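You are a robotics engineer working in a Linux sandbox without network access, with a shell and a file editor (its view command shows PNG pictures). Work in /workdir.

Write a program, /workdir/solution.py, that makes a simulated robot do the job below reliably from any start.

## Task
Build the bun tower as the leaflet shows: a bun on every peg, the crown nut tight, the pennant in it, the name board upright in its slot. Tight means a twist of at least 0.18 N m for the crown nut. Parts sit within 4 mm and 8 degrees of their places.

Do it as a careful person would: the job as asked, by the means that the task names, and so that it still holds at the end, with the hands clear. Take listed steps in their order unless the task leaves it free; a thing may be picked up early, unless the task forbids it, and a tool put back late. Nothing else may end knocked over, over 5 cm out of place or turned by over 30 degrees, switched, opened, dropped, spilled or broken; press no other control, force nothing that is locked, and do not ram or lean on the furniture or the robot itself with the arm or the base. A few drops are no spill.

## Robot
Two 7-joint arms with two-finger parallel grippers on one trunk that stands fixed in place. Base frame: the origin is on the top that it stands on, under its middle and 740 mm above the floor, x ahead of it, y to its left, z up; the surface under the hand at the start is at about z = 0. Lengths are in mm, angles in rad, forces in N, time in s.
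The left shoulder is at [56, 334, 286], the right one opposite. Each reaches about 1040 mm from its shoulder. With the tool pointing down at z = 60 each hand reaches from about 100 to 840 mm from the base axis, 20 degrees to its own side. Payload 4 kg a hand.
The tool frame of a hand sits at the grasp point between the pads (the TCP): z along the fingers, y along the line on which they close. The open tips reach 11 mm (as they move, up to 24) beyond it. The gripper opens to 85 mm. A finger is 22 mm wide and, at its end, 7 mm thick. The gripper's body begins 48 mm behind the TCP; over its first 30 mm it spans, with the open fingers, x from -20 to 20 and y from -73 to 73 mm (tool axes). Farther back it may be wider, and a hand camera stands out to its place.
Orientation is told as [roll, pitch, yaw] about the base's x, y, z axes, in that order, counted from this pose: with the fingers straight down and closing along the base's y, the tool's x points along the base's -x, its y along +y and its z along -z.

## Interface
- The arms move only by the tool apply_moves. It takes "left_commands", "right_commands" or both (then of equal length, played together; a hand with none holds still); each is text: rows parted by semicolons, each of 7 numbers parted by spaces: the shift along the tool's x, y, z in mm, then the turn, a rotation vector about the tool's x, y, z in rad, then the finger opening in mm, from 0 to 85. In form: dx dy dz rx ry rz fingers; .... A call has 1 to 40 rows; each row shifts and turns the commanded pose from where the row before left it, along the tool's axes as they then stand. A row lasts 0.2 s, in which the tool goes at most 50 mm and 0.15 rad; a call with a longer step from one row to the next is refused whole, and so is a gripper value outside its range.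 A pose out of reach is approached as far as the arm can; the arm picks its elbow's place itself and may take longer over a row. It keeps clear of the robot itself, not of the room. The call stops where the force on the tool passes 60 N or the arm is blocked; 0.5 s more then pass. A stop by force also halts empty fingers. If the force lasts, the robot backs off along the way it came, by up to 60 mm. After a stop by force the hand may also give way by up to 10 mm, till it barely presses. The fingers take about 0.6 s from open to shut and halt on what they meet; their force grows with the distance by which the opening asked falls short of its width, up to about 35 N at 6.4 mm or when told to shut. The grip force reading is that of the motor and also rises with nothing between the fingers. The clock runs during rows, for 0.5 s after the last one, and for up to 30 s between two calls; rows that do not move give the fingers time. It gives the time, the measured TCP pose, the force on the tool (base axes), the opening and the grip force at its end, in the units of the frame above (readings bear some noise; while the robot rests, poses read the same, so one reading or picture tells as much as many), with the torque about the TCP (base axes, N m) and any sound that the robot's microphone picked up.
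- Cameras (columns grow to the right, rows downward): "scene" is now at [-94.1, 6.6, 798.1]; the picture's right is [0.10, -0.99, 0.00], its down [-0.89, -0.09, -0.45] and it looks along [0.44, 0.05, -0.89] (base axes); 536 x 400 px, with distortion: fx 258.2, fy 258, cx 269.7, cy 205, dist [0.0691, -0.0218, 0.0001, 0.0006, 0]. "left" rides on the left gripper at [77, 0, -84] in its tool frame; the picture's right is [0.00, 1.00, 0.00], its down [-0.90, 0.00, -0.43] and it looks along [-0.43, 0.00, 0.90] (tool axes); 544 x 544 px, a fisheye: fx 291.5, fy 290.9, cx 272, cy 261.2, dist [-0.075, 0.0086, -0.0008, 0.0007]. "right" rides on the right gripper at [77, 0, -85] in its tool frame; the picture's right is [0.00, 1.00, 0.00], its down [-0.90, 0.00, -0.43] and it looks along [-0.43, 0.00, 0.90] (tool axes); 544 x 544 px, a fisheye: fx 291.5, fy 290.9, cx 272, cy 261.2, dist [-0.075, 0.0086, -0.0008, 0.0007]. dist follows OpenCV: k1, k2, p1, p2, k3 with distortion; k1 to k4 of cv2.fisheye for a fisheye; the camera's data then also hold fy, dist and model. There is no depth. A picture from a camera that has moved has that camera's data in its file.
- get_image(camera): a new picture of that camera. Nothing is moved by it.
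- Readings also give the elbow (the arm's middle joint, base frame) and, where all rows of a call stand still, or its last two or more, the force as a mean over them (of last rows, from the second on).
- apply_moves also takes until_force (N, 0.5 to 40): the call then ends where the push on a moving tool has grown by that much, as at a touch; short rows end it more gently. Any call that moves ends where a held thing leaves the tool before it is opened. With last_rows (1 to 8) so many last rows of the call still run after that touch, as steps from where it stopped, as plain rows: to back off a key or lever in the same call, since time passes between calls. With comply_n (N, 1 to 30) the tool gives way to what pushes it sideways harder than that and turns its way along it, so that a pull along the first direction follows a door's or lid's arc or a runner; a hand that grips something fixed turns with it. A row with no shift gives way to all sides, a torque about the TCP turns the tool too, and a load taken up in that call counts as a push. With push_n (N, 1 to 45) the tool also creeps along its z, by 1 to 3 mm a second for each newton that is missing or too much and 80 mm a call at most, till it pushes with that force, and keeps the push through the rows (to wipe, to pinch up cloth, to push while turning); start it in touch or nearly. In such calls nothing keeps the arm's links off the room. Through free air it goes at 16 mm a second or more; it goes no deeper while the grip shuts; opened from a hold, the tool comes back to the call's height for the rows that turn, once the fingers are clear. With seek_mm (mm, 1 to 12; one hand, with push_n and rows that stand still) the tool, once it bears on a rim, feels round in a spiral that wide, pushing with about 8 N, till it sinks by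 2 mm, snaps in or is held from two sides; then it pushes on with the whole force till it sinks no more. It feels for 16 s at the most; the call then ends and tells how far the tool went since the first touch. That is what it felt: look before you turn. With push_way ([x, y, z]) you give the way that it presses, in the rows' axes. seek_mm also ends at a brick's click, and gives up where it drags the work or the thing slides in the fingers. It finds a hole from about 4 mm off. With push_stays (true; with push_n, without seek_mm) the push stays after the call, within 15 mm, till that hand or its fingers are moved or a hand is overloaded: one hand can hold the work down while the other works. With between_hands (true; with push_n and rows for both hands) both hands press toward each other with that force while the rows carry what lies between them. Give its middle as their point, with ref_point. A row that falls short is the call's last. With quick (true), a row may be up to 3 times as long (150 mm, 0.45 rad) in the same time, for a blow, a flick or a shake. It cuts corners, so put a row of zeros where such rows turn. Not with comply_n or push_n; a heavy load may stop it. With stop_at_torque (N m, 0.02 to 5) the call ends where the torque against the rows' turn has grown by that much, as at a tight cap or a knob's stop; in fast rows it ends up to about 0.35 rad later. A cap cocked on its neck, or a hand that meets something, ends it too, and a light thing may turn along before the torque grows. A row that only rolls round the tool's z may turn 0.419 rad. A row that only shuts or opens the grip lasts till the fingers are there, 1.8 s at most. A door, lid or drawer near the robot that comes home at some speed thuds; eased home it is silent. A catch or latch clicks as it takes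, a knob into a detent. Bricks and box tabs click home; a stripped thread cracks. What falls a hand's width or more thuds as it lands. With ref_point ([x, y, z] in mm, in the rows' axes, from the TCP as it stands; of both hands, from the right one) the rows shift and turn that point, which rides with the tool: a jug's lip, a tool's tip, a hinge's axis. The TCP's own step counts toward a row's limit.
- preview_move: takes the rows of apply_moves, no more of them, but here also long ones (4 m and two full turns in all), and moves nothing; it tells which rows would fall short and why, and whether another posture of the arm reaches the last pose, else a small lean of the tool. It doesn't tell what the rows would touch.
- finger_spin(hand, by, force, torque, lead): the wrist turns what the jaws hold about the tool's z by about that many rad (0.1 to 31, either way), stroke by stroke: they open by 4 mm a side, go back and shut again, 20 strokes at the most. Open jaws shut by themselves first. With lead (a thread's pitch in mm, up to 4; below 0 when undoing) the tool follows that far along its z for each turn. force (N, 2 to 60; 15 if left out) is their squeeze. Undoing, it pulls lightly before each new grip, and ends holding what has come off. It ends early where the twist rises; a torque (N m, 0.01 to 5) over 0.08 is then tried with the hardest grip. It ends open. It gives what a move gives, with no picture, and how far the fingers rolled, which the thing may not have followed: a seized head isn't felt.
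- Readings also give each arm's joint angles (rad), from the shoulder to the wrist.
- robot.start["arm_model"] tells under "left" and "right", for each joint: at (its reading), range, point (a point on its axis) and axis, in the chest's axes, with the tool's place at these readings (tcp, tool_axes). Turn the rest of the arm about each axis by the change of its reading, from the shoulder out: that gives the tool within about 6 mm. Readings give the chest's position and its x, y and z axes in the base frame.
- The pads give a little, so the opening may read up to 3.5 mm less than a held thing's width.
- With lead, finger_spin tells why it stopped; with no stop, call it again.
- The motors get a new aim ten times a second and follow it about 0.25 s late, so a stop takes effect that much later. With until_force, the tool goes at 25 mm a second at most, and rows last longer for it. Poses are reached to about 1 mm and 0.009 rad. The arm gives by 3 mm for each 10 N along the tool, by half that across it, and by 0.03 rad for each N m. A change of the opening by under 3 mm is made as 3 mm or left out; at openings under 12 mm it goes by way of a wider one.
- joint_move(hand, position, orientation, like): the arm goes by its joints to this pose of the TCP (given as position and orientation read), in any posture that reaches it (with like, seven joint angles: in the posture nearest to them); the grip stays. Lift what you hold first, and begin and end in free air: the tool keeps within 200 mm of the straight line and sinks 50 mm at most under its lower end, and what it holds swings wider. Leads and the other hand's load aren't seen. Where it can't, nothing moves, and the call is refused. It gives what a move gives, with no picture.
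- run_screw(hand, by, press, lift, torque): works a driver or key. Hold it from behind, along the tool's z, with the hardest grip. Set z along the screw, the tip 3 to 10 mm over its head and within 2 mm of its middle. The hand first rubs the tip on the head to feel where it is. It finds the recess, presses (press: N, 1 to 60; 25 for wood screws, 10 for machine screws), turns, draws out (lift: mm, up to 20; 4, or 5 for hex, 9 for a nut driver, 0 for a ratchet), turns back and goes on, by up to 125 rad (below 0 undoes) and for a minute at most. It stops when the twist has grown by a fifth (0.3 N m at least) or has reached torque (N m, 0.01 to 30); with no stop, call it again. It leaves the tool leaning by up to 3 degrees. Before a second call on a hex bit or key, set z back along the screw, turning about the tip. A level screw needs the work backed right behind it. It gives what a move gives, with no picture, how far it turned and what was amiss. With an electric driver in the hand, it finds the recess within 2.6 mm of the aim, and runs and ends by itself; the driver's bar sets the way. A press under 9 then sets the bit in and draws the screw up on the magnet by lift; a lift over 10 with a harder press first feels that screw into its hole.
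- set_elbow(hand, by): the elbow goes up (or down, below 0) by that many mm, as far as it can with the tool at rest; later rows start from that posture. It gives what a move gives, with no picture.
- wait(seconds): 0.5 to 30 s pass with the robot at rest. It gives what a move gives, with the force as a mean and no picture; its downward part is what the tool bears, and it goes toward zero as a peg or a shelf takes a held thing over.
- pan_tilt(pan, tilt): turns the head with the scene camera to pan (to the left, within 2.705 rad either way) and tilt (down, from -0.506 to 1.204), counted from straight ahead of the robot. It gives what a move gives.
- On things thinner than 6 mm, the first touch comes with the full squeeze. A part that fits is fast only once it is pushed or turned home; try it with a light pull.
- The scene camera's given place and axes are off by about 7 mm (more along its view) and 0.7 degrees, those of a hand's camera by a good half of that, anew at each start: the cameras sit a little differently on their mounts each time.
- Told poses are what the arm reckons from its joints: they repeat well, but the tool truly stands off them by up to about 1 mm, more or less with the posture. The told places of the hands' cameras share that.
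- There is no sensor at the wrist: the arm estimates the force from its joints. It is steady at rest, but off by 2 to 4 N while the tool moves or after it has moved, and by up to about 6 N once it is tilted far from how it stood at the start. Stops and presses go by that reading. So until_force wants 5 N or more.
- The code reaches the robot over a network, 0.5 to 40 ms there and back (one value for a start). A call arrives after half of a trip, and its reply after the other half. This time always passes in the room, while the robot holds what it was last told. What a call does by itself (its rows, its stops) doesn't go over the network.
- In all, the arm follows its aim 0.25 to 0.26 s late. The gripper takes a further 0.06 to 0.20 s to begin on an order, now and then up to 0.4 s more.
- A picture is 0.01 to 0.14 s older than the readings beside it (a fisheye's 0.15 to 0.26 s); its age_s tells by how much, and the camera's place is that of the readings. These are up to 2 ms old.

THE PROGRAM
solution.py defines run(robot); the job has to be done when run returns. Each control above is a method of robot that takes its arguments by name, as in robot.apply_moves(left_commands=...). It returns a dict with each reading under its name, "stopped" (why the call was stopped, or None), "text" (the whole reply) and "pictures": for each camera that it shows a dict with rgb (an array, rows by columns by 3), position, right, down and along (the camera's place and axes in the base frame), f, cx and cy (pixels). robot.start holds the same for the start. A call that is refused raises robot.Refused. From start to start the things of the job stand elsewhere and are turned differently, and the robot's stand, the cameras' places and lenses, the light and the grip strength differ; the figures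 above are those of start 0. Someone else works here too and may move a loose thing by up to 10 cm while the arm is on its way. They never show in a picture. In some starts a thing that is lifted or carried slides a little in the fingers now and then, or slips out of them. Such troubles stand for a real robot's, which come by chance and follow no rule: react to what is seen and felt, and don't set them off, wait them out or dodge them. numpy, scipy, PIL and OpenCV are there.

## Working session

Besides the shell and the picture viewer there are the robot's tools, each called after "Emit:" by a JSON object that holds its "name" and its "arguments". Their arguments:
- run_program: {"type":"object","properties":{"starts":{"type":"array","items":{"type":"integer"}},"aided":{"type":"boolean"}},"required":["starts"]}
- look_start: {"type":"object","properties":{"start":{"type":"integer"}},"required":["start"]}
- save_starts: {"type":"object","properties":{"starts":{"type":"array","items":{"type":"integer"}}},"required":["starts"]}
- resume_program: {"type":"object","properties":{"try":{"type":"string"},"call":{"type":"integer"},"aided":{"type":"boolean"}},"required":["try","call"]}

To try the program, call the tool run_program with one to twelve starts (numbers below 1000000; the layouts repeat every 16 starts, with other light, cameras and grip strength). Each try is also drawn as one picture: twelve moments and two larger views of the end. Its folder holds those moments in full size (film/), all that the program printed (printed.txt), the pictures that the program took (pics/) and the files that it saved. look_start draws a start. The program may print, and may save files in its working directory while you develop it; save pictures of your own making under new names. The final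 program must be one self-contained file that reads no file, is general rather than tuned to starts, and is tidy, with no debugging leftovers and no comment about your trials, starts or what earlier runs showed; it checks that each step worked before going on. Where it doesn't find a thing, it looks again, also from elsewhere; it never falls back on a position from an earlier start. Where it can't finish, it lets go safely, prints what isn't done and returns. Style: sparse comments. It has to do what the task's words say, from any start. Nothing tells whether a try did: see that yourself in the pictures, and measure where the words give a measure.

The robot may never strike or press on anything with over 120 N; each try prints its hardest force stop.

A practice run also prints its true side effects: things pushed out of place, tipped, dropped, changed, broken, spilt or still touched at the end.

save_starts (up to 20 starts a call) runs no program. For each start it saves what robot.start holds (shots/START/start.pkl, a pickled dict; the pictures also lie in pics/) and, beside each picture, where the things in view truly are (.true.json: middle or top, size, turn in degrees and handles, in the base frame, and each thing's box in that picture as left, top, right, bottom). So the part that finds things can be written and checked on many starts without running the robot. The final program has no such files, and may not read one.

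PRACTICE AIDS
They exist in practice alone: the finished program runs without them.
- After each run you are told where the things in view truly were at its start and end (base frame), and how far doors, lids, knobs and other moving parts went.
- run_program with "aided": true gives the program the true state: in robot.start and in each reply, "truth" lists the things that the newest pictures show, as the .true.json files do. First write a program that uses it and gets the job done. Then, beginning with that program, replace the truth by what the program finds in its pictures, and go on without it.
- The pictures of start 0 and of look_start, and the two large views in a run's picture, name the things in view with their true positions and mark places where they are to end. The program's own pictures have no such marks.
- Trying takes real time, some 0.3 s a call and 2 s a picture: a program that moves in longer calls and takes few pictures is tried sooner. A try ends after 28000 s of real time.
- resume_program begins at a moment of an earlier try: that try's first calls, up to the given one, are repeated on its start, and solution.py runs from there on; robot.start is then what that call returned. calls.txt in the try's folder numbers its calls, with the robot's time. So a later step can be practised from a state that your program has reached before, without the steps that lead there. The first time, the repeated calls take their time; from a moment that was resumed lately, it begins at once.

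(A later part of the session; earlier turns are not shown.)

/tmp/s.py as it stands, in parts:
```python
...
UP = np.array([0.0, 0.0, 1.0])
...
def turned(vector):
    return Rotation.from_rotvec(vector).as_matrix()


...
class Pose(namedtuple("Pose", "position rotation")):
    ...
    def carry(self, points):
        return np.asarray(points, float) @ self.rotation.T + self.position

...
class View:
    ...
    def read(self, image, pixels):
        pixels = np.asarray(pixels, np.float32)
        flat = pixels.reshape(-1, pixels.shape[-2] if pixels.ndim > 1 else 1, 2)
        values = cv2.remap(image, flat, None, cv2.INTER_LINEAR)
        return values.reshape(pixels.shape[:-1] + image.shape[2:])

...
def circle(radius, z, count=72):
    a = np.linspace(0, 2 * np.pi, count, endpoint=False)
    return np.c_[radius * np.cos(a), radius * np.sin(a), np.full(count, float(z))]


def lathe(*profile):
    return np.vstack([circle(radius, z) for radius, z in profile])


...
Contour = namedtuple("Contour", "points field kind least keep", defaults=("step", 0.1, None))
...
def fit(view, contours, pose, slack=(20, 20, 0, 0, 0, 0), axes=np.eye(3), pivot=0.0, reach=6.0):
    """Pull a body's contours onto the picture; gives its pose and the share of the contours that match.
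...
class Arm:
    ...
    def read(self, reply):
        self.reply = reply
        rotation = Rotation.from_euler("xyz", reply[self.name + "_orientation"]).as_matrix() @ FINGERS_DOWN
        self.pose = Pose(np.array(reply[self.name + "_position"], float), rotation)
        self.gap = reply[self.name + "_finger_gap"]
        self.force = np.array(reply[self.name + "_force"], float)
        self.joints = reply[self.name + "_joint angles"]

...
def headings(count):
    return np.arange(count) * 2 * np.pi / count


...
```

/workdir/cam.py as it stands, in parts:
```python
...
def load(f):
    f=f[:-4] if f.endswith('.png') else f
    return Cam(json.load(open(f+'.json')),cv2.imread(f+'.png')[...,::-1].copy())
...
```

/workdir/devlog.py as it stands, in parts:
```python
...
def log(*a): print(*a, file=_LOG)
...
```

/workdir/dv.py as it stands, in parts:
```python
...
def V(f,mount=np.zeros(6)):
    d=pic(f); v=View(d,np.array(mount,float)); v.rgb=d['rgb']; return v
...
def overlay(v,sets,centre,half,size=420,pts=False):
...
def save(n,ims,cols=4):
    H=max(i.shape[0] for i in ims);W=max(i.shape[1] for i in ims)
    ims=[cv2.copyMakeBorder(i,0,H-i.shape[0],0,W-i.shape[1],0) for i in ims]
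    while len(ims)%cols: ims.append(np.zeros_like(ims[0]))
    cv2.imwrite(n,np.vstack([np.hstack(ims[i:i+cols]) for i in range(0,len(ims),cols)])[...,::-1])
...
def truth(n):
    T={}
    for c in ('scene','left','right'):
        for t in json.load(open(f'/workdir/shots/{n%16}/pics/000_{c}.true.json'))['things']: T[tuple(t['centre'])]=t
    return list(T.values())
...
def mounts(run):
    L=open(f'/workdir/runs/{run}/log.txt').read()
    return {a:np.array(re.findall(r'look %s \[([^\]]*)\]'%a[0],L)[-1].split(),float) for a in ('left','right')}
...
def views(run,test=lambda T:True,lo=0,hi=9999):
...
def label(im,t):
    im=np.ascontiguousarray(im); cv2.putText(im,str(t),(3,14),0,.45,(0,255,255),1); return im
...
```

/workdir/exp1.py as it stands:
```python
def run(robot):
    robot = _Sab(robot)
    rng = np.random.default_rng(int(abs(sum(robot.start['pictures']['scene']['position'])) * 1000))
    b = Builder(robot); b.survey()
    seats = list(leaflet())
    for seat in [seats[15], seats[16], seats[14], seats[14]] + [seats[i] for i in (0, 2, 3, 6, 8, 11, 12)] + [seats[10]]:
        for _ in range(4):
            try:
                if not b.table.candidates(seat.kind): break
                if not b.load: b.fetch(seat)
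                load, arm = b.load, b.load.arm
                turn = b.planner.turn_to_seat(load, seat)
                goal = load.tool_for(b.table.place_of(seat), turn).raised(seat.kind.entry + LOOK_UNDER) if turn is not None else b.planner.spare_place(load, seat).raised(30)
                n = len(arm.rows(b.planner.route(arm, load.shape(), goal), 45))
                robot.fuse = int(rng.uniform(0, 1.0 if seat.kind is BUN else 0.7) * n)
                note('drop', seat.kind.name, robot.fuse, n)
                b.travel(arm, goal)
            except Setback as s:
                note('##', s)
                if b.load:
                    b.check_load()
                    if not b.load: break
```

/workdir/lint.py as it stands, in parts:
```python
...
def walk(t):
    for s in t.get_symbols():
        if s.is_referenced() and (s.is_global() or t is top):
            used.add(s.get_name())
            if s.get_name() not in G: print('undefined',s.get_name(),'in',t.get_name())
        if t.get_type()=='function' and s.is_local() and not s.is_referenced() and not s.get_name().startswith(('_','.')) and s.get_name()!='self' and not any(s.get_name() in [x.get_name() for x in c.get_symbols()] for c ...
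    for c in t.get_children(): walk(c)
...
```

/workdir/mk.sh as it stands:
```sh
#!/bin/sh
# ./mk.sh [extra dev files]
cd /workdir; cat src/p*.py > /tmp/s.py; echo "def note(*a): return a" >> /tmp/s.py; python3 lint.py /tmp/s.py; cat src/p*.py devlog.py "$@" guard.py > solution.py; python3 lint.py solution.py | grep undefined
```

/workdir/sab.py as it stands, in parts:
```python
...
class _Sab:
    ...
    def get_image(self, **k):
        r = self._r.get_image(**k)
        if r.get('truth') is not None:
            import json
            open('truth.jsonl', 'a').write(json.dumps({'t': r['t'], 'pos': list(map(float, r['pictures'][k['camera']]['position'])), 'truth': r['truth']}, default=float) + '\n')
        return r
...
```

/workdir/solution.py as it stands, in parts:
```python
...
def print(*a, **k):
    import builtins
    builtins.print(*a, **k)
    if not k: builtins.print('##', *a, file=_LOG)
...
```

Emit:
{"name": "run_program", "arguments": {"starts": [19,21,24,29,30], "aided": true}}

```text
start 19: the program ran to its end; ended at 18 s after 5 calls; force stops 0; side effects: none; picture: runs/022_start19/film.png
truly, at the start (base frame, mm): bun tower base middle [195.0, -65.0, 92.0], turned -84.0 degrees; wide tower tier middle [271.0, -305.0, 26.0], turned -87.0 degrees; small tower tier middle [471.0, -399.0, 26.0], turned -85.0 degrees; model bun middle [61.0, 172.0, 16.0], turned -4.0 degrees; model bun middle [425.0, -105.0, 16.0], turned 31.0 degrees; model bun middle [231.0, 138.0, 16.0], turned 74.0 degrees; model bun middle [326.0, 343.0, 16.0], turned -172.0 degrees; model bun middle [400.0, 8.0, 16.0], turned -33.0 degrees; model bun middle [354.0, 118.0, 16.0], turned -15.0 degrees; model bun middle [458.0, 338.0, 16.0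], turned -64.0 degrees; model bun middle [216.0, 339.0, 16.0], turned -26.0 degrees; model bun middle [489.0, 152.0, 16.0], turned 67.0 degrees; model bun middle [208.0, 227.0, 16.0], turned 179.0 degrees; model bun middle [465.0, 263.0, 16.0], turned 54.0 degrees; model bun middle [380.0, 261.0, 16.0], turned -58.0 degrees; pennant middle [437.0, -305.0, 43.0], turned -3.0 degrees
truly, at the end (base frame, mm): bun tower base middle [195.0, -65.0, 92.0], turned -84.0 degrees; wide tower tier middle [271.0, -305.0, 26.0], turned -87.0 degrees; small tower tier middle [471.0, -399.0, 26.0], turned -85.0 degrees; model bun middle [61.0, 172.0, 16.0], turned -4.0 degrees; model bun middle [425.0, -105.0, 16.0], turned 31.0 degrees; model bun middle [231.0, 138.0, 16.0], turned 74.0 degrees; model bun middle [326.0, 343.0, 16.0], turned -172.0 degrees; model bun middle [400.0, 8.0, 16.0], turned -33.0 degrees; model bun middle [354.0, 118.0, 16.0], turned -15.0 degrees; model bun middle [458.0, 338.0, 16.0], turned -64.0 degrees; model bun middle [216.0, 339.0, 16.0], turned -26.0 degrees; model bun middle [489.0, 152.0, 16.0], turned 67.0 degrees; model bun middle [208.0, 227.0, 16.0], turned 179.0 degrees; model bun middle [465.0, 263.0, 16.0], turned 54.0 degrees; model bun middle [380.0, 261.0, 16.0], turned -58.0 degrees; pennant middle [437.0, -305.0, 43.0], turned -3.0 degrees
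CRASH KeyError('t') [1065, 387, 1381]

start 21: the program ran to its end; ended at 17 s after 5 calls; force stops 0; side effects: none; picture: runs/022_start21/film.png
truly, at the start (base frame, mm): bun tower base middle [335.0, -268.0, 92.0], turned -85.0 degrees; wide tower tier middle [108.0, -504.0, 26.0], turned -83.0 degrees; small tower tier middle [410.0, -611.0, 26.0], turned 176.0 degrees; model bun middle [123.0, -251.0, 16.0], turned -18.0 degrees; model bun middle [108.0, 84.0, 16.0], turned 81.0 degrees; model bun middle [328.0, -31.0, 16.0], turned -1.0 degrees; model bun middle [31.0, -121.0, 16.0], turned 126.0 degrees; model bun middle [251.0, -422.0, 16.0], turned 101.0 degrees; model bun middle [338.0, 79.0, 16.0], turned -57.0 degrees; model bun middle [509.0, 27.0, 16.0], turned -61.0 degrees; model bun middle [431.0, 113.0, 16.0], turned -58.0 degrees; model bun middle [301.0, -124.0, 16.0], turned 139.0 degrees; model bun middle [181.0, -86.0, 16.0], turned 37.0 degrees; model bun middle [435.0, 21.0, 16.0], turned 29.0 degrees; model bun middle [439.0, -62.0, 16.0], turned 174.0 degrees; pennant middle [354.0, -508.0, 43.0], turned -26.0 degrees
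truly, at the end (base frame, mm): bun tower base middle [335.0, -268.0, 92.0], turned -85.0 degrees; wide tower tier middle [108.0, -504.0, 26.0], turned -83.0 degrees; small tower tier middle [410.0, -611.0, 26.0], turned 176.0 degrees; model bun middle [123.0, -251.0, 16.0], turned -18.0 degrees; model bun middle [108.0, 84.0, 16.0], turned 81.0 degrees; model bun middle [328.0, -31.0, 16.0], turned -1.0 degrees; model bun middle [31.0, -121.0, 16.0], turned 126.0 degrees; model bun middle [251.0, -422.0, 16.0], turned 101.0 degrees; model bun middle [338.0, 79.0, 16.0], turned -57.0 degrees; model bun middle [509.0, 27.0, 16.0], turned -61.0 degrees; model bun middle [431.0, 113.0, 16.0], turned -58.0 degrees; model bun middle [301.0, -124.0, 16.0], turned 139.0 degrees; model bun middle [181.0, -86.0, 16.0], turned 37.0 degrees; model bun middle [435.0, 21.0, 16.0], turned 29.0 degrees; model bun middle [439.0, -62.0, 16.0], turned 174.0 degrees; pennant middle [354.0, -508.0, 43.0], turned -26.0 degrees
CRASH KeyError('t') [1065, 387, 1381]

start 24: the program ran to its end; ended at 20 s after 6 calls; force stops 0; side effects: none; picture: runs/022_start24/film.png
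truly, at the start (base frame, mm): bun tower base middle [353.0, -28.0, 92.0], turned -92.0 degrees; wide tower tier middle [258.0, -252.0, 26.0], turned -156.0 degrees; small tower tier middle [482.0, -415.0, 26.0], turned 6.0 degrees; model bun middle [125.0, -52.0, 16.0], turned -6.0 degrees; model bun middle [112.0, 55.0, 16.0], turned 112.0 degrees; model bun middle [278.0, 275.0, 16.0], turned -48.0 degrees; model bun middle [131.0, 186.0, 16.0], turned -168.0 degrees; model bun middle [535.0, 176.0, 16.0], turned 170.0 degrees; model bun middle [315.0, 122.0, 16.0], turned -177.0 degrees; model bun middle [591.0, 332.0, 16.0], turned -34.0 degrees; model bun middle [467.0, 107.0, 16.0], turned 100.0 degrees; model bun middle [200.0, 100.0, 16.0], turned 80.0 degrees; model bun middle [364.0, 194.0, 16.0], turned -125.0 degrees; model bun middle [193.0, 274.0, 16.0], turned -40.0 degrees; model bun middle [318.0, 366.0, 16.0], turned -24.0 degrees; pennant middle [434.0, -283.0, 43.0], turned -20.0 degrees
truly, at the end (base frame, mm): bun tower base middle [353.0, -28.0, 92.0], turned -92.0 degrees; wide tower tier middle [258.0, -252.0, 26.0], turned -156.0 degrees; small tower tier middle [482.0, -415.0, 26.0], turned 6.0 degrees; model bun middle [125.0, -52.0, 16.0], turned -6.0 degrees; model bun middle [112.0, 55.0, 16.0], turned 112.0 degrees; model bun middle [278.0, 275.0, 16.0], turned -48.0 degrees; model bun middle [131.0, 186.0, 16.0], turned -168.0 degrees; model bun middle [535.0, 176.0, 16.0], turned 170.0 degrees; model bun middle [315.0, 122.0, 16.0], turned -177.0 degrees; model bun middle [591.0, 332.0, 16.0], turned -34.0 degrees; model bun middle [467.0, 107.0, 16.0], turned 100.0 degrees; model bun middle [200.0, 100.0, 16.0], turned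 80.0 degrees; model bun middle [364.0, 194.0, 16.0], turned -125.0 degrees; model bun middle [193.0, 274.0, 16.0], turned -40.0 degrees; model bun middle [318.0, 366.0, 16.0], turned -24.0 degrees; pennant middle [434.0, -283.0, 43.0], turned -20.0 degrees
CRASH KeyError('t') [1065, 387, 1381]

start 29: the program ran to its end; ended at 20 s after 6 calls; force stops 0; side effects: none; picture: runs/022_start29/film.png
truly, at the start (base frame, mm): bun tower base middle [382.0, -78.0, 92.0], turned -84.0 degrees; wide tower tier middle [253.0, -343.0, 26.0], turned 92.0 degrees; small tower tier middle [482.0, -526.0, 26.0], turned -106.0 degrees; model bun middle [152.0, -129.0, 16.0], turned 36.0 degrees; model bun middle [200.0, 145.0, 16.0], turned 156.0 degrees; model bun middle [304.0, 62.0, 16.0], turned -90.0 degrees; model bun middle [405.0, 321.0, 16.0], turned 96.0 degrees; model bun middle [482.0, 82.0, 16.0], turned -177.0 degrees; model bun middle [197.0, 223.0, 16.0], turned -139.0 degrees; model bun middle [200.0, 306.0, 16.0], turned -21.0 degrees; model bun middle [462.0, 194.0, 16.0], turned -44.0 degrees; model bun middle [380.0, 96.0, 16.0], turned 135.0 degrees; model bun middle [637.0, 199.0, 16.0], turned 85.0 degrees; model bun middle [226.0, 56.0, 16.0], turned -62.0 degrees; model bun middle [292.0, 146.0, 16.0], turned 109.0 degrees; pennant middle [485.0, -376.0, 43.0], turned 34.0 degrees
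truly, at the end (base frame, mm): bun tower base middle [382.0, -78.0, 92.0], turned -84.0 degrees; wide tower tier middle [253.0, -343.0, 26.0], turned 92.0 degrees; small tower tier middle [482.0, -526.0, 26.0], turned -106.0 degrees; model bun middle [152.0, -129.0, 16.0], turned 36.0 degrees; model bun middle [200.0, 145.0, 16.0], turned 156.0 degrees; model bun middle [304.0, 62.0, 16.0], turned -90.0 degrees; model bun middle [405.0, 321.0, 16.0], turned 96.0 degrees; model bun middle [482.0, 82.0, 16.0], turned -177.0 degrees; model bun middle [197.0, 223.0, 16.0], turned -139.0 degrees; model bun middle [200.0, 306.0, 16.0], turned -21.0 degrees; model bun middle [462.0, 194.0, 16.0], turned -44.0 degrees; model bun middle [380.0, 96.0, 16.0], turned 135.0 degrees; model bun middle [637.0, 199.0, 16.0], turned 85.0 degrees; model bun middle [226.0, 56.0, 16.0], turned -62.0 degrees; model bun middle [292.0, 146.0, 16.0], turned 109.0 degrees; pennant middle [485.0, -376.0, 43.0], turned 34.0 degrees
CRASH KeyError('t') [1065, 387, 1381]

start 30: the program ran to its end; ended at 20 s after 6 calls; force stops 0; side effects: none; picture: runs/022_start30/film.png
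truly, at the start (base frame, mm): bun tower base middle [409.0, -69.0, 92.0], turned -93.0 degrees; wide tower tier middle [315.0, -270.0, 26.0], turned -87.0 degrees; small tower tier middle [463.0, -420.0, 26.0], turned 93.0 degrees; model bun middle [282.0, 80.0, 16.0], turned -120.0 degrees; model bun middle [37.0, 153.0, 16.0], turned -67.0 degrees; model bun middle [188.0, -138.0, 16.0], turned -51.0 degrees; model bun middle [363.0, 285.0, 16.0], turned -11.0 degrees; model bun middle [156.0, 166.0, 16.0], turned -57.0 degrees; model bun middle [453.0, 164.0, 16.0], turned -65.0 degrees; model bun middle [234.0, 214.0, 16.0], turned -178.0 degrees; model bun middle [209.0, 343.0, 16.0], turned 139.0 degrees; model bun middle [351.0, 178.0, 16.0], turned 146.0 degrees; model bun middle [610.0, 261.0, 16.0], turned 141.0 degrees; model bun middle [527.0, 282.0, 16.0], turned -126.0 degrees; model bun middle [513.0, 367.0, 16.0], turned 43.0 degrees; pennant middle [464.0, -314.0, 43.0], turned -6.0 degrees
truly, at the end (base frame, mm): bun tower base middle [409.0, -69.0, 92.0], turned -93.0 degrees; wide tower tier middle [315.0, -270.0, 26.0], turned -87.0 degrees; small tower tier middle [463.0, -420.0, 26.0], turned 93.0 degrees; model bun middle [282.0, 80.0, 16.0], turned -120.0 degrees; model bun middle [37.0, 153.0, 16.0], turned -67.0 degrees; model bun middle [188.0, -138.0, 16.0], turned -51.0 degrees; model bun middle [363.0, 285.0, 16.0], turned -11.0 degrees; model bun middle [156.0, 166.0, 16.0], turned -57.0 degrees; model bun middle [453.0, 164.0, 16.0], turned -65.0 degrees; model bun middle [234.0, 214.0, 16.0], turned -178.0 degrees; model bun middle [209.0, 343.0, 16.0], turned 139.0 degrees; model bun middle [351.0, 178.0, 16.0], turned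 146.0 degrees; model bun middle [610.0, 261.0, 16.0], turned 141.0 degrees; model bun middle [527.0, 282.0, 16.0], turned -126.0 degrees; model bun middle [513.0, 367.0, 16.0], turned 43.0 degrees; pennant middle [464.0, -314.0, 43.0], turned -6.0 degrees
CRASH KeyError('t') [1065, 387, 1381]
```

```bash
cd /workdir && rm -rf runs/022* && sed -i "s/'t': r\['t'\], //" sab.py && sed -i "s/ and not any(s.get_name() in \[x.get_name() for x in c.get_symbols()\] for c in t.get_children())/ and not s.is_parameter() and len(re.findall(r'\\\\b'+s.get_name()+r'\\\\b','\\\\n'.join(src.split('\\\\n')[t.get_lineno():t.get_lineno()+45])))<2/" lint.py && cat > mock.py <<'E'
"""crash test: python3 mock.py RUN [max pictures] -- kinematics only, pictures = nearest saved one"""
import sys,os,glob,json,pickle,numpy as np,cv2,runpy,gc
from scipy.spatial.transform import Rotation as R
run=sys.argv[1]; most=int(sys.argv[2]) if len(sys.argv)>2 else 150
F=sorted(glob.glob(f'/workdir/keep/{run}/pics/*.png')); J={f:json.load(open(f[:-4]+'.json')) for f in F}
def pic(f): return dict(J[f],rgb=cv2.imread(f)[...,::-1].copy())
D=np.diag([-1.,1,-1])
class Enough(BaseException): pass
class Robot:
    class Refused(Exception): pass
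    def __init__(s):
        s.start=pickle.load(open(f'/workdir/shots/{int(run.split("start")[1])%16}/start.pkl','rb')); s.r=dict(s.start); s.n=0
        for c in s.start['pictures']:
            f=[f for f in F if f.endswith(f'000_{c}.png')]
            if f: s.start['pictures'][c]=pic(f[0])
    def pose(s,a): return np.array(s.r[a+'_position'],float),R.from_euler('xyz',s.r[a+'_orientation']).as_matrix()@D
    def apply_moves(s,**k):
        key=[n for n in k if n.endswith('_commands')][0]; a=key[:-9]; p,Q=s.pose(a); rows=k[key].split(';'); assert 0<len(rows)<=40
        for row in rows:
            v=np.array(row.split(),float); assert np.linalg.norm(v[:3])<=50 and np.linalg.norm(v[3:6])<=.15 and 0<=v[6]<=85,row
            p=p+Q@v[:3]; Q=Q@R.from_rotvec(v[3:6]).as_matrix()
        g=v[6]
        if g==0:
            f=sys._getframe()
            while f and 'grip' not in f.f_locals: f=f.f_back
            g=f.f_locals['grip'].width if f else (0 if ' 85;' in k[key] else s.r[a+'_finger_gap'])
        s.r=dict(s.r,**{a+'_position':p,a+'_orientation':R.from_matrix(Q@D).as_euler('xyz'),a+'_finger_gap':g,a+'_joint angles':[0]*7},stopped=None,text='',t=s.r['t']+.2*len(rows)); return s.r
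    def get_image(s,camera):
        s.n+=1
        if s.n>most: raise Enough
        p,Q=s.pose(camera); c=p+Q@[77,0,-84]; al=Q@[-.43,0,.9]
        f=min((f for f in F if f.endswith(camera+'.png')),key=lambda f:np.linalg.norm(c-J[f]['position'])+150*np.linalg.norm(al-J[f]['along']))
        return {'pictures':{camera:pic(f)},'text':'','stopped':None,'truth':[]}
    def set_elbow(s,**k): return s.r
    def finger_spin(s,hand,**k):
        s.r=dict(s.r,stopped='the twist at the wrist rose',**{'fingers rolled':k['by'],hand+'_position':s.pose(hand)[0]-[0,0,7.5*np.sign(k['by'])]}); return s.r
os.makedirs('/tmp/mock',exist_ok=True); os.chdir('/tmp/mock')
try: runpy.run_path('/workdir/solution.py')['run'](Robot())
except Enough: print('enough')
E
./mk.sh sab.py exp1.py; time python3 mock.py 020_start23 60 | uniq -c | tail; grep -c . /tmp/mock/log.txt; grep ^drop /tmp/mock/log.txt
```

```text
unused globals []
unused method View hit
long lines [1209] lines 1338
      1 CRASH IndexError('list index out of range') [1139, 888, 771]
171
drop pennant 2 17
drop name board 4 11
drop crown nut 15 28
drop bun 1 11
drop bun 11 22
drop bun 0 16
real	0m47.996s
user	0m56.566s
sys	0m0.873s
```

```bash
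cd /workdir && sed -i 's/seats = list(leaflet())/seats = [s._replace(deck=0) for s in leaflet()]/' exp1.py && ./mk.sh sab.py exp1.py >/dev/null; python3 mock.py 020_start23 110 | uniq -c | tail -3; grep -c ^drop /tmp/mock/log.txt
```

```text
11
```

Emit:
{"name": "run_program", "arguments": {"starts": [19,21,24,29,30], "aided": true}}

```text
start 19: the program ran to its end; ended at 809 s after 262 calls; force stops 0; side effects: bt bun9 on the floor; picture: runs/023_start19/film.png
truly, at the start (base frame, mm): bun tower base middle [195.0, -65.0, 92.0], turned -84.0 degrees; wide tower tier middle [271.0, -305.0, 26.0], turned -87.0 degrees; small tower tier middle [471.0, -399.0, 26.0], turned -85.0 degrees; model bun middle [61.0, 172.0, 16.0], turned -4.0 degrees; model bun middle [425.0, -105.0, 16.0], turned 31.0 degrees; model bun middle [231.0, 138.0, 16.0], turned 74.0 degrees; model bun middle [326.0, 343.0, 16.0], turned -172.0 degrees; model bun middle [400.0, 8.0, 16.0], turned -33.0 degrees; model bun middle [354.0, 118.0, 16.0], turned -15.0 degrees; model bun middle [458.0, 338.0, 16.0], turned -64.0 degrees; model bun middle [216.0, 339.0, 16.0], turned -26.0 degrees; model bun middle [489.0, 152.0, 16.0], turned 67.0 degrees; model bun middle [208.0, 227.0, 16.0], turned 179.0 degrees; model bun middle [465.0, 263.0, 16.0], turned 54.0 degrees; model bun middle [380.0, 261.0, 16.0], turned -58.0 degrees; pennant middle [437.0, -305.0, 43.0], turned -3.0 degrees
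truly, at the end (base frame, mm): bun tower base middle [194.0, -65.0, 92.0], turned -84.0 degrees; wide tower tier middle [270.0, -306.0, 26.0], turned -87.0 degrees; small tower tier middle [440.0, -221.0, 44.0], turned -37.0 degrees; model bun middle [201.0, -103.0, 40.0], turned -146.0 degrees; model bun middle [335.0, -251.0, 21.0], turned 114.0 degrees; model bun middle [459.0, 140.0, 16.0], turned -159.0 degrees; model bun middle [326.0, 343.0, 16.0], turned -172.0 degrees; model bun middle [427.0, -1.0, 16.0], turned 73.0 degrees; model bun middle [307.0, 34.0, 16.0], turned -118.0 degrees; model bun middle [458.0, 338.0, 16.0], turned -64.0 degrees; model bun middle [216.0, 339.0, 16.0], turned -26.0 degrees; model bun middle [516.0, 95.0, 16.0], turned -13.0 degrees; model bun middle [465.0, 263.0, 16.0], turned 54.0 degrees; model bun middle [380.0, 261.0, 16.0], turned -58.0 degrees; pennant middle [400.0, -121.0, 3.0], turned 112.0 degrees; name board middle [281.0, -177.0, 3.0], turned -97.0 degrees

start 21: the program ran to its end; ended at 782 s after 246 calls; force stops 0; side effects: none; picture: runs/023_start21/film.png
truly, at the start (base frame, mm): bun tower base middle [335.0, -268.0, 92.0], turned -85.0 degrees; wide tower tier middle [108.0, -504.0, 26.0], turned -83.0 degrees; small tower tier middle [410.0, -611.0, 26.0], turned 176.0 degrees; model bun middle [123.0, -251.0, 16.0], turned -18.0 degrees; model bun middle [108.0, 84.0, 16.0], turned 81.0 degrees; model bun middle [328.0, -31.0, 16.0], turned -1.0 degrees; model bun middle [31.0, -121.0, 16.0], turned 126.0 degrees; model bun middle [251.0, -422.0, 16.0], turned 101.0 degrees; model bun middle [338.0, 79.0, 16.0], turned -57.0 degrees; model bun middle [509.0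, 27.0, 16.0], turned -61.0 degrees; model bun middle [431.0, 113.0, 16.0], turned -58.0 degrees; model bun middle [301.0, -124.0, 16.0], turned 139.0 degrees; model bun middle [181.0, -86.0, 16.0], turned 37.0 degrees; model bun middle [435.0, 21.0, 16.0], turned 29.0 degrees; model bun middle [439.0, -62.0, 16.0], turned 174.0 degrees; pennant middle [354.0, -508.0, 43.0], turned -26.0 degrees
truly, at the end (base frame, mm): bun tower base middle [335.0, -267.0, 92.0], turned -85.0 degrees; wide tower tier middle [108.0, -504.0, 26.0], turned -83.0 degrees; small tower tier middle [419.0, -597.0, 32.0], turned 155.0 degrees; model bun middle [282.0, -261.0, 40.0], turned -21.0 degrees; model bun middle [108.0, 84.0, 16.0], turned 81.0 degrees; model bun middle [502.0, 54.0, 16.0], turned -164.0 degrees; model bun middle [31.0, -121.0, 16.0], turned 126.0 degrees; model bun middle [294.0, -398.0, 16.0], turned 85.0 degrees; model bun middle [338.0, 79.0, 16.0], turned -57.0 degrees; model bun middle [535.0, 27.0, 16.0], turned -52.0 degrees; model bun middle [431.0, 113.0, 16.0], turned -58.0 degrees; model bun middle [369.0, -235.0, 40.0], turned 174.0 degrees; model bun middle [171.0, -85.0, 16.0], turned 10.0 degrees; model bun middle [435.0, 24.0, 16.0], turned 30.0 degrees; model bun middle [607.0, -60.0, 16.0], turned 80.0 degrees; pennant middle [360.0, -517.0, 4.0], turned 72.0 degrees

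start 24: the program ran to its end; ended at 714 s after 226 calls; force stops 0; side effects: none; picture: runs/023_start24/film.png
truly, at the start (base frame, mm): bun tower base middle [353.0, -28.0, 92.0], turned -92.0 degrees; wide tower tier middle [258.0, -252.0, 26.0], turned -156.0 degrees; small tower tier middle [482.0, -415.0, 26.0], turned 6.0 degrees; model bun middle [125.0, -52.0, 16.0], turned -6.0 degrees; model bun middle [112.0, 55.0, 16.0], turned 112.0 degrees; model bun middle [278.0, 275.0, 16.0], turned -48.0 degrees; model bun middle [131.0, 186.0, 16.0], turned -168.0 degrees; model bun middle [535.0, 176.0, 16.0], turned 170.0 degrees; model bun middle [315.0, 122.0, 16.0], turned -177.0 degrees; model bun middle [591.0, 332.0, 16.0], turned -34.0 degrees; model bun middle [467.0, 107.0, 16.0], turned 100.0 degrees; model bun middle [200.0, 100.0, 16.0], turned 80.0 degrees; model bun middle [364.0, 194.0, 16.0], turned -125.0 degrees; model bun middle [193.0, 274.0, 16.0], turned -40.0 degrees; model bun middle [318.0, 366.0, 16.0], turned -24.0 degrees; pennant middle [434.0, -283.0, 43.0], turned -20.0 degrees
truly, at the end (base frame, mm): bun tower base middle [353.0, -28.0, 92.0], turned -92.0 degrees; wide tower tier middle [258.0, -252.0, 26.0], turned -156.0 degrees; small tower tier middle [482.0, -415.0, 26.0], turned 17.0 degrees; model bun middle [339.0, -53.0, 40.0], turned -15.0 degrees; model bun middle [129.0, 53.0, 16.0], turned 71.0 degrees; model bun middle [278.0, 275.0, 16.0], turned -48.0 degrees; model bun middle [131.0, 186.0, 16.0], turned -168.0 degrees; model bun middle [535.0, 176.0, 16.0], turned 170.0 degrees; model bun middle [317.0, 102.0, 16.0], turned -50.0 degrees; model bun middle [591.0, 332.0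, 16.0], turned -34.0 degrees; model bun middle [338.0, 46.0, 40.0], turned -20.0 degrees; model bun middle [240.0, 66.0, 16.0], turned 47.0 degrees; model bun middle [407.0, 137.0, 16.0], turned -120.0 degrees; model bun middle [193.0, 274.0, 16.0], turned -40.0 degrees; model bun middle [318.0, 366.0, 16.0], turned -24.0 degrees; pennant middle [476.0, -181.0, 13.0], turned 150.0 degrees

start 29: the program ran to its end; ended at 751 s after 237 calls; force stops 0; side effects: none; picture: runs/023_start29/film.png
truly, at the start (base frame, mm): bun tower base middle [382.0, -78.0, 92.0], turned -84.0 degrees; wide tower tier middle [253.0, -343.0, 26.0], turned 92.0 degrees; small tower tier middle [482.0, -526.0, 26.0], turned -106.0 degrees; model bun middle [152.0, -129.0, 16.0], turned 36.0 degrees; model bun middle [200.0, 145.0, 16.0], turned 156.0 degrees; model bun middle [304.0, 62.0, 16.0], turned -90.0 degrees; model bun middle [405.0, 321.0, 16.0], turned 96.0 degrees; model bun middle [482.0, 82.0, 16.0], turned -177.0 degrees; model bun middle [197.0, 223.0, 16.0], turned -139.0 degrees; model bun middle [200.0, 306.0, 16.0], turned -21.0 degrees; model bun middle [462.0, 194.0, 16.0], turned -44.0 degrees; model bun middle [380.0, 96.0, 16.0], turned 135.0 degrees; model bun middle [637.0, 199.0, 16.0], turned 85.0 degrees; model bun middle [226.0, 56.0, 16.0], turned -62.0 degrees; model bun middle [292.0, 146.0, 16.0], turned 109.0 degrees; pennant middle [485.0, -376.0, 43.0], turned 34.0 degrees
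truly, at the end (base frame, mm): bun tower base middle [383.0, -78.0, 92.0], turned -84.0 degrees; wide tower tier middle [253.0, -343.0, 26.0], turned 92.0 degrees; small tower tier middle [481.0, -530.0, 26.0], turned -117.0 degrees; model bun middle [248.0, -171.0, 16.0], turned 38.0 degrees; model bun middle [200.0, 145.0, 16.0], turned 156.0 degrees; model bun middle [339.0, 99.0, 19.0], turned -128.0 degrees; model bun middle [405.0, 321.0, 16.0], turned 96.0 degrees; model bun middle [424.0, -33.0, 40.0], turned -135.0 degrees; model bun middle [197.0, 223.0, 16.0], turned -139.0 degrees; model bun middle [200.0, 306.0, 16.0], turned -21.0 degrees; model bun middle [397.0, 257.0, 16.0], turned 41.0 degrees; model bun middle [337.0, -46.0, 40.0], turned 14.0 degrees; model bun middle [637.0, 199.0, 16.0], turned 85.0 degrees; model bun middle [255.0, 94.0, 19.0], turned -36.0 degrees; model bun middle [342.0, -90.0, 40.0], turned 38.0 degrees; pennant middle [487.0, -339.0, 6.0], turned -67.0 degrees

start 30: the program ran to its end; ended at 705 s after 223 calls; force stops 0; side effects: none; picture: runs/023_start30/film.png
truly, at the start (base frame, mm): bun tower base middle [409.0, -69.0, 92.0], turned -93.0 degrees; wide tower tier middle [315.0, -270.0, 26.0], turned -87.0 degrees; small tower tier middle [463.0, -420.0, 26.0], turned 93.0 degrees; model bun middle [282.0, 80.0, 16.0], turned -120.0 degrees; model bun middle [37.0, 153.0, 16.0], turned -67.0 degrees; model bun middle [188.0, -138.0, 16.0], turned -51.0 degrees; model bun middle [363.0, 285.0, 16.0], turned -11.0 degrees; model bun middle [156.0, 166.0, 16.0], turned -57.0 degrees; model bun middle [453.0, 164.0, 16.0], turned -65.0 degrees; model bun middle [234.0, 214.0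, 16.0], turned -178.0 degrees; model bun middle [209.0, 343.0, 16.0], turned 139.0 degrees; model bun middle [351.0, 178.0, 16.0], turned 146.0 degrees; model bun middle [610.0, 261.0, 16.0], turned 141.0 degrees; model bun middle [527.0, 282.0, 16.0], turned -126.0 degrees; model bun middle [513.0, 367.0, 16.0], turned 43.0 degrees; pennant middle [464.0, -314.0, 43.0], turned -6.0 degrees
truly, at the end (base frame, mm): bun tower base middle [409.0, -69.0, 92.0], turned -93.0 degrees; wide tower tier middle [315.0, -270.0, 26.0], turned -87.0 degrees; small tower tier middle [480.0, -213.0, 42.0], turned 136.0 degrees; model bun middle [303.0, 29.0, 16.0], turned 75.0 degrees; model bun middle [37.0, 153.0, 16.0], turned -67.0 degrees; model bun middle [251.0, -158.0, 16.0], turned 12.0 degrees; model bun middle [386.0, -68.0, 40.0], turned 132.0 degrees; model bun middle [113.0, 276.0, 16.0], turned -54.0 degrees; model bun middle [369.0, -29.0, 40.0], turned 69.0 degrees; model bun middle [407.0, -115.0, 40.0], turned -100.0 degrees; model bun middle [209.0, 343.0, 16.0], turned 139.0 degrees; model bun middle [627.0, 196.0, 16.0], turned 129.0 degrees; model bun middle [610.0, 261.0, 16.0], turned 141.0 degrees; model bun middle [527.0, 282.0, 16.0], turned -126.0 degrees; model bun middle [513.0, 367.0, 16.0], turned 43.0 degrees; pennant middle [441.0, -186.0, 7.0], turned -85.0 degrees
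```

```bash
cd /workdir && for s in runs/023_start*; do cp -r $s keep/; done; cat > t31.py <<'E'
from dv import *
ims=[]
for run in sorted(glob.glob('keep/023*')):
    run=run[5:]; T=[json.loads(l) for l in open(f'keep/{run}/truth.jsonl')]
    last={}
    for e in T:
        for t in e['truth']:
            key=t['name'] if 'model bun' not in t['name'] else tuple(t['centre'])
            last[key]=t
    print(run,' '.join(l.split()[1][:3]+l.split()[-2]+'/'+l.split()[-1] for l in open(f'keep/{run}/log.txt') if l.startswith('drop')))
    for t in last.values():
        if t['tilt']>5 or 'nut' in t['name'] or 'board' in t['name']:
            print('  ',t['name'],t['centre'],t['tilt'],t['foot_top_z'])
            c=np.array(t['centre']); es=[e for e in T if any(u['centre']==t['centre'] for u in e['truth'])]
            e=min(es,key=lambda e:np.linalg.norm(e['pos']-c))
            f=[f for f in sorted(glob.glob(f'keep/{run}/pics/*t.png')) if np.allclose(json.load(open(f[:-4]+'.json'))['position'],e['pos'],atol=.15)][0]
            v=V(f,mounts(run)[f[:-4].split('_')[-1]])
            ims.append(label(overlay(v,[],c,100 if 'tier' in t['name'] else 65,215),run[-2:]+' '+f.split('/')[-1][:3]+' '+t['name'][:9]))
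save('v/a.png',ims,7)
E
python3 t31.py
```

```text
023_start19 pen10/17 nam3/12 cro1/12 cro9/24 bun4/8 bun1/14 bun5/10 bun5/10 bun16/21 bun8/20 bun8/21 sma9/21
   small tower tier [440.0, -221.0, 44.0] 18 [-8.0, 96.0]
   pennant [400.0, -121.0, 3.0] 86 [-8.0, 14.0]
   model bun [459.0, 140.0, 16.0] 170 [-5.0, 36.0]
   model bun [427.0, -1.0, 16.0] 170 [-5.0, 37.0]
   model bun [349.0, -255.0, 16.0] 180 [0.0, 31.0]
   model bun [307.0, 34.0, 16.0] 180 [0.0, 32.0]
   model bun [201.0, -103.0, 40.0] 170 [21.0, 59.0]
   model bun [-1107.0, 99.0, -724.0] 180 [-740.0, -709.0]
   model bun [335.0, -251.0, 21.0] 95 [-9.0, 51.0]
023_start21 pen3/14 bun7/12 bun1/10 bun5/15 bun11/20 bun4/16 bun6/13 sma2/18
   small tower tier [419.0, -597.0, 32.0] 6 [-3.0, 68.0]
   pennant [360.0, -517.0, 4.0] 90 [-6.0, 14.0]
   model bun [294.0, -398.0, 16.0] 170 [-5.0, 36.0]
   model bun [607.0, -60.0, 16.0] 180 [0.0, 32.0]
   model bun [502.0, 54.0, 16.0] 170 [-5.0, 36.0]
023_start24 pen5/16 nam4/11 cro4/14 bun1/12 bun22/32 bun3/15 bun1/10 bun10/11 bun6/12 bun0/12 sma5/18
   pennant [476.0, -181.0, 13.0] 106 [-7.0, 32.0]
   model bun [317.0, 102.0, 16.0] 170 [-5.0, 36.0]
   model bun [240.0, 66.0, 16.0] 170 [-5.0, 37.0]
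   model bun [339.0, -53.0, 40.0] 172 [20.0, 60.0]
   model bun [407.0, 137.0, 16.0] 170 [-3.0, 35.0]
   model bun [129.0, 53.0, 16.0] 170 [-3.0, 35.0]
023_start29 pen3/21 nam2/23 cro1/15 cro8/15 bun4/12 bun20/21 bun8/16 bun7/15 bun9/13 bun5/14 bun8/12 sma2/17
   pennant [487.0, -339.0, 6.0] 94 [-8.0, 19.0]
   model bun [345.0, 95.0, 19.0] 117 [-16.0, 54.0]
   model bun [339.0, 99.0, 19.0] 117 [-16.0, 54.0]
   model bun [260.0, 100.0, 16.0] 170 [-5.0, 36.0]
   model bun [255.0, 94.0, 19.0] 117 [-7.0, 46.0]
   model bun [248.0, -171.0, 16.0] 180 [0.0, 32.0]
023_start30 pen9/17 nam2/8 cro4/18 bun8/21 bun30/33 bun3/7 bun8/12 bun11/16 bun1/16 bun13/15 sma8/14
   small tower tier [480.0, -213.0, 42.0] 16 [-7.0, 92.0]
   pennant [441.0, -186.0, 7.0] 86 [-4.0, 19.0]
   model bun [303.0, 29.0, 16.0] 170 [-5.0, 37.0]
   model bun [251.0, -158.0, 16.0] 170 [-5.0, 37.0]
   model bun [627.0, 196.0, 16.0] 170 [-5.0, 36.0]
   model bun [392.0, -86.0, 42.0] 135 [15.0, 69.0]
   model bun [386.0, -68.0, 40.0] 170 [19.0, 61.0]
   model bun [407.0, -115.0, 40.0] 170 [19.0, 61.0]
```

View /workdir/v/a.png

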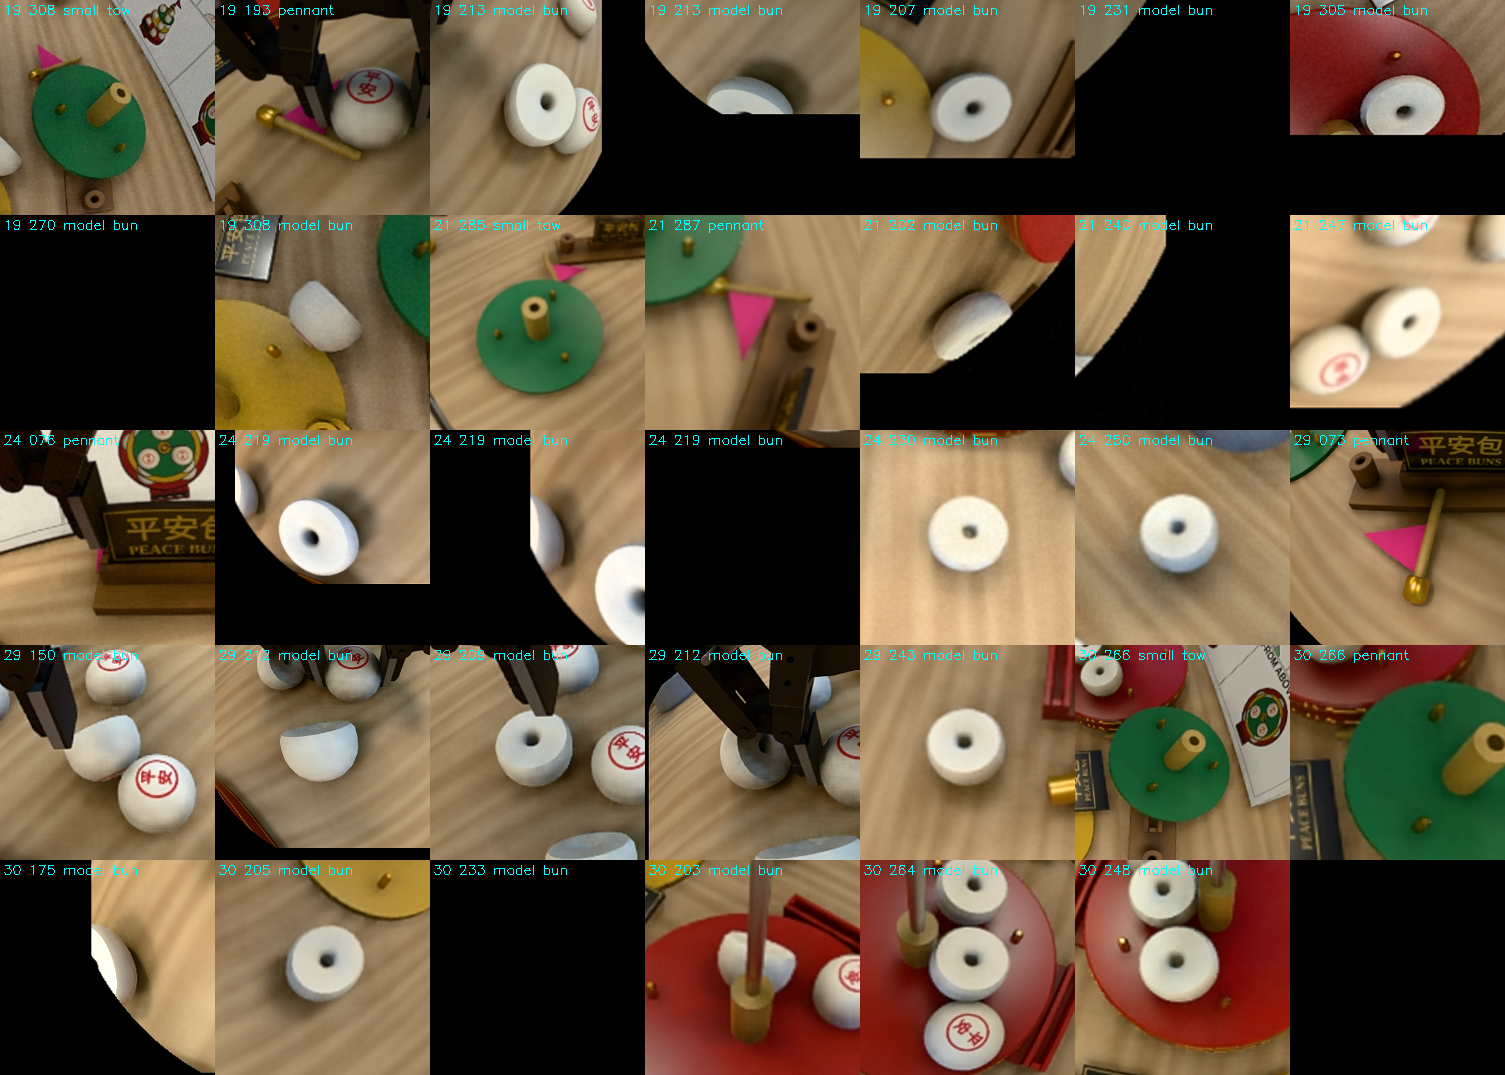

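```bash
cd /workdir
cat > t32.py <<'E'
from dv import *
ims=[]
for run in sorted(glob.glob('keep/023*')):
    run=run[5:]; L=open(f'keep/{run}/log.txt').read().split('\n')
    vec=lambda l,i=0: np.array(re.findall(r'\[([^\]]*)\]',l)[i].split(),float)
    for i,l in enumerate(L):
        if l.startswith(('drop crown','drop name')):
            j=next(j for j in range(i,len(L)) if L[j].startswith('  look'))
            at=vec(L[j-1]); v=next(views(run,lambda T:np.linalg.norm(T.position-at)<7))
            c=v.T.position+220*v.T.rotation[:,2]
            ims.append(label(overlay(v,[],c,190,375),f'{run[-2:]} {v.k} {l[5:9]}'))
save('v/a.png',ims,4)
E
python3 t32.py; grep -m8 '##' runs/023_start21/log.txt
```

```text
## the right arm stopped on its way
## no good way to take it was seen
## no good way to take it was seen
## no good way to take it was seen
## no good way to take it was seen
## it is not where it was
## the left arm stopped on its way
## the left arm stopped on its way
```

View /workdir/v/a.png

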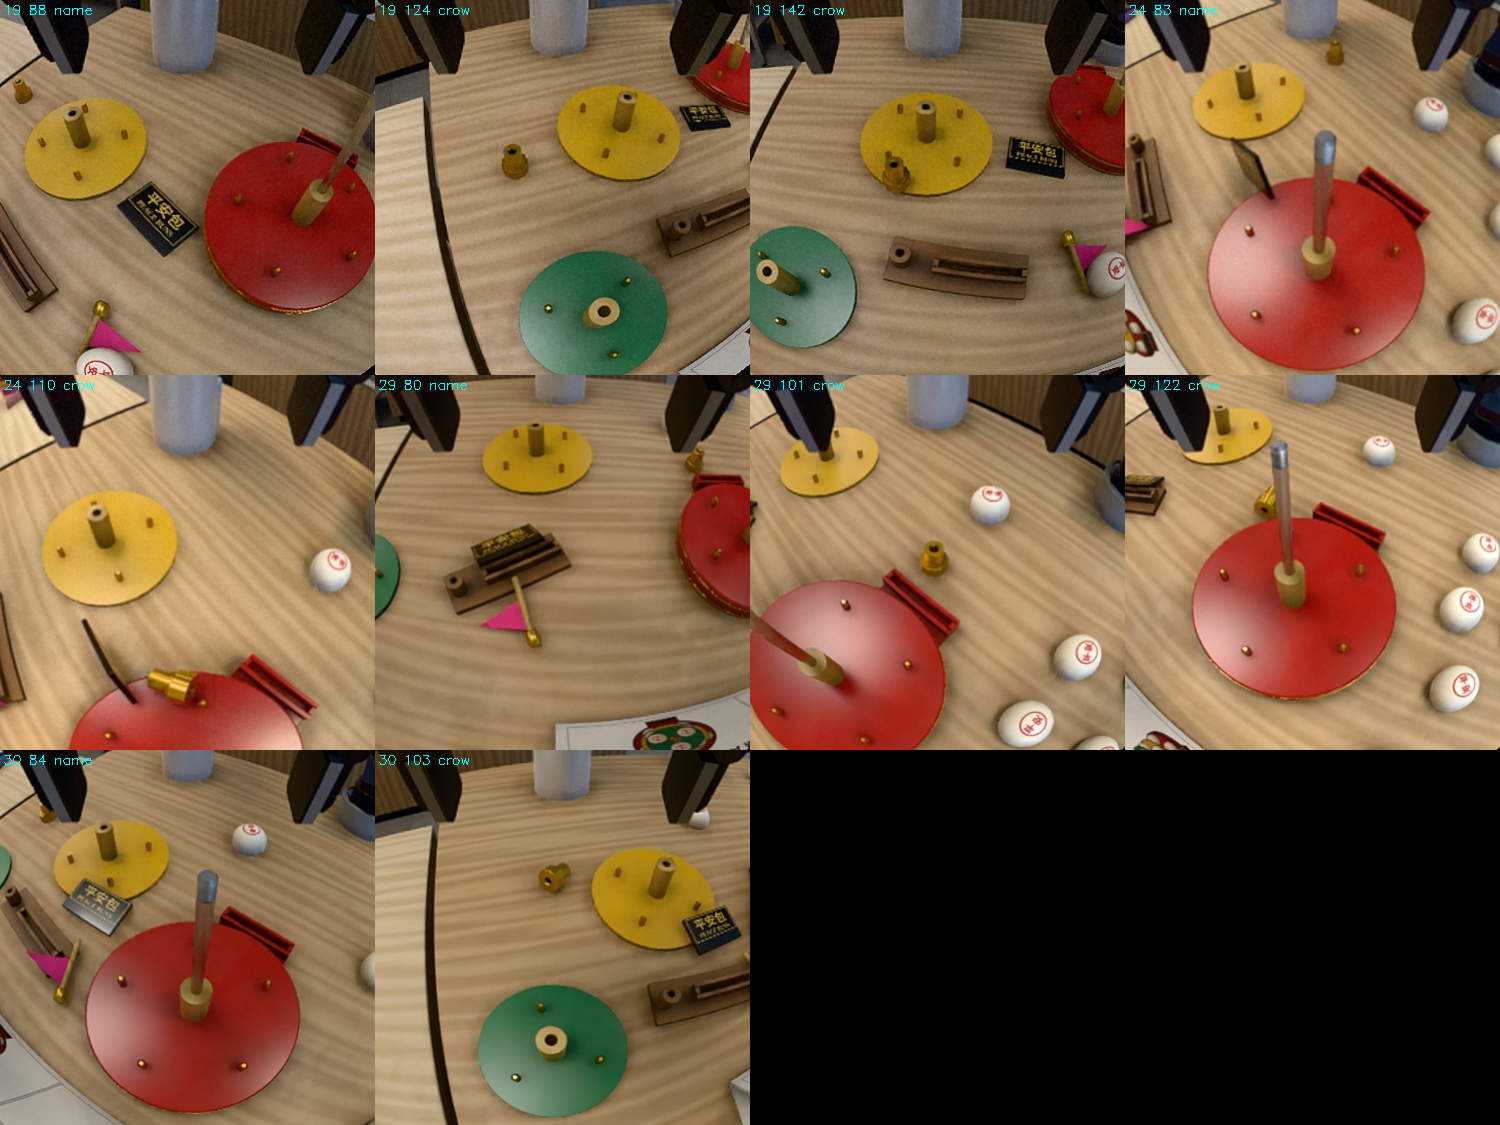

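```bash
cd /workdir && grep -n -B3 -A1 -m1 'not where' runs/023_start21/log.txt | cut -c1-160; grep -o -E "(cro|nam|pen)\([^)]*\)" runs/023_start21/log.txt | sed -E 's/[0-9]\.[0-9]/x/g' | sort | uniq -c; cat > t33.py <<'E'
from dv import *
ims=[]
DOME=lathe((20,0),(22.4,6),(21.8,13),(18.5,21),(15,25.5),(10.7,28.8),(4,31))
for run,k,c,tilt in (('023_start29',212,(339,99,19),117),('023_start24',230,(407,137,16),180),('023_start29',243,(248,-171,16),180),('023_start30',248,(407,-115,40),180)):
    v=next(views(run,lo=k,hi=k)); c=np.array(c,float); best=(0,)
    for yaw in headings(12):
        R=turned(UP*yaw)@turned([0,np.radians(tilt),0]); p=Pose(c-R[:,2]*15.5,R)
        q,s=fit(v,[Contour(DOME,'white',least=.06)],p,(5,5,0,.2,.2,.2),pivot=12,reach=4)
        if s>best[0]: best=(s,q)
    s,q=best; print(round(s,2),q.carry([0,0,15.5])-c,np.degrees(q.tilt).round())
    ims.append(overlay(v,[(DOME,q),(circle(4.5,0),q)],c,35,300))
for v in views('023_start21',lambda T:T.position[2]<110,lo=100,hi=170):
    ims.append(label(cv2.resize(v.rgb[::-1,::-1],(300,300)),v.k)); break
save('v/a.png',ims,5)
E
python3 t33.py
```

```text
105-take crown nut [241.2 290.2   0. ] right 0 0.0 2.1
106-  321 r [241.2 290.2  96.5] err [ 3.   0.5 -0.3] [-1  2 -6] F [ 1.2  0.2 -0.1] g 49.9 q -0.9 1.4 -1.7  
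107-  look r [ 4.1 -1.5  8.5 -0.5  4.7 -1.6]  12
108:## it is not where it was
109-take bun [ 300.7 -125.5    0. ] left 0 -1.05 1.4
      1 cro(20x,-66x)
     13 cro(21x,-65x)
      1 cro(24x,29x)
     18 nam(36x,-43x)
      1 nam(36x,-45x)
      1 pen(32x,-54x)
      1 pen(33x,-48x)
      3 pen(33x,-50x)
      1 pen(33x,-55x)
      1 pen(33x,-56x)
      4 pen(34x,-49x)
      3 pen(34x,-56x)
      1 pen(35x,-46x)
      1 pen(35x,-54x)
      4 pen(36x,-51x)
      1 pen(38x,-47x)
      1 pen(39x,-47x)
      2 pen(39x,-51x)
      2 pen(39x,-55x)
0.53 [ 0.4 -0.3 -0.2] 120.0
0.62 [-0.3 -1.5  0.1] 170.0
1.0 [-1.7  2.2  0.2] 162.0
0.41 [-2.2  1.1  0.1] 165.0
```

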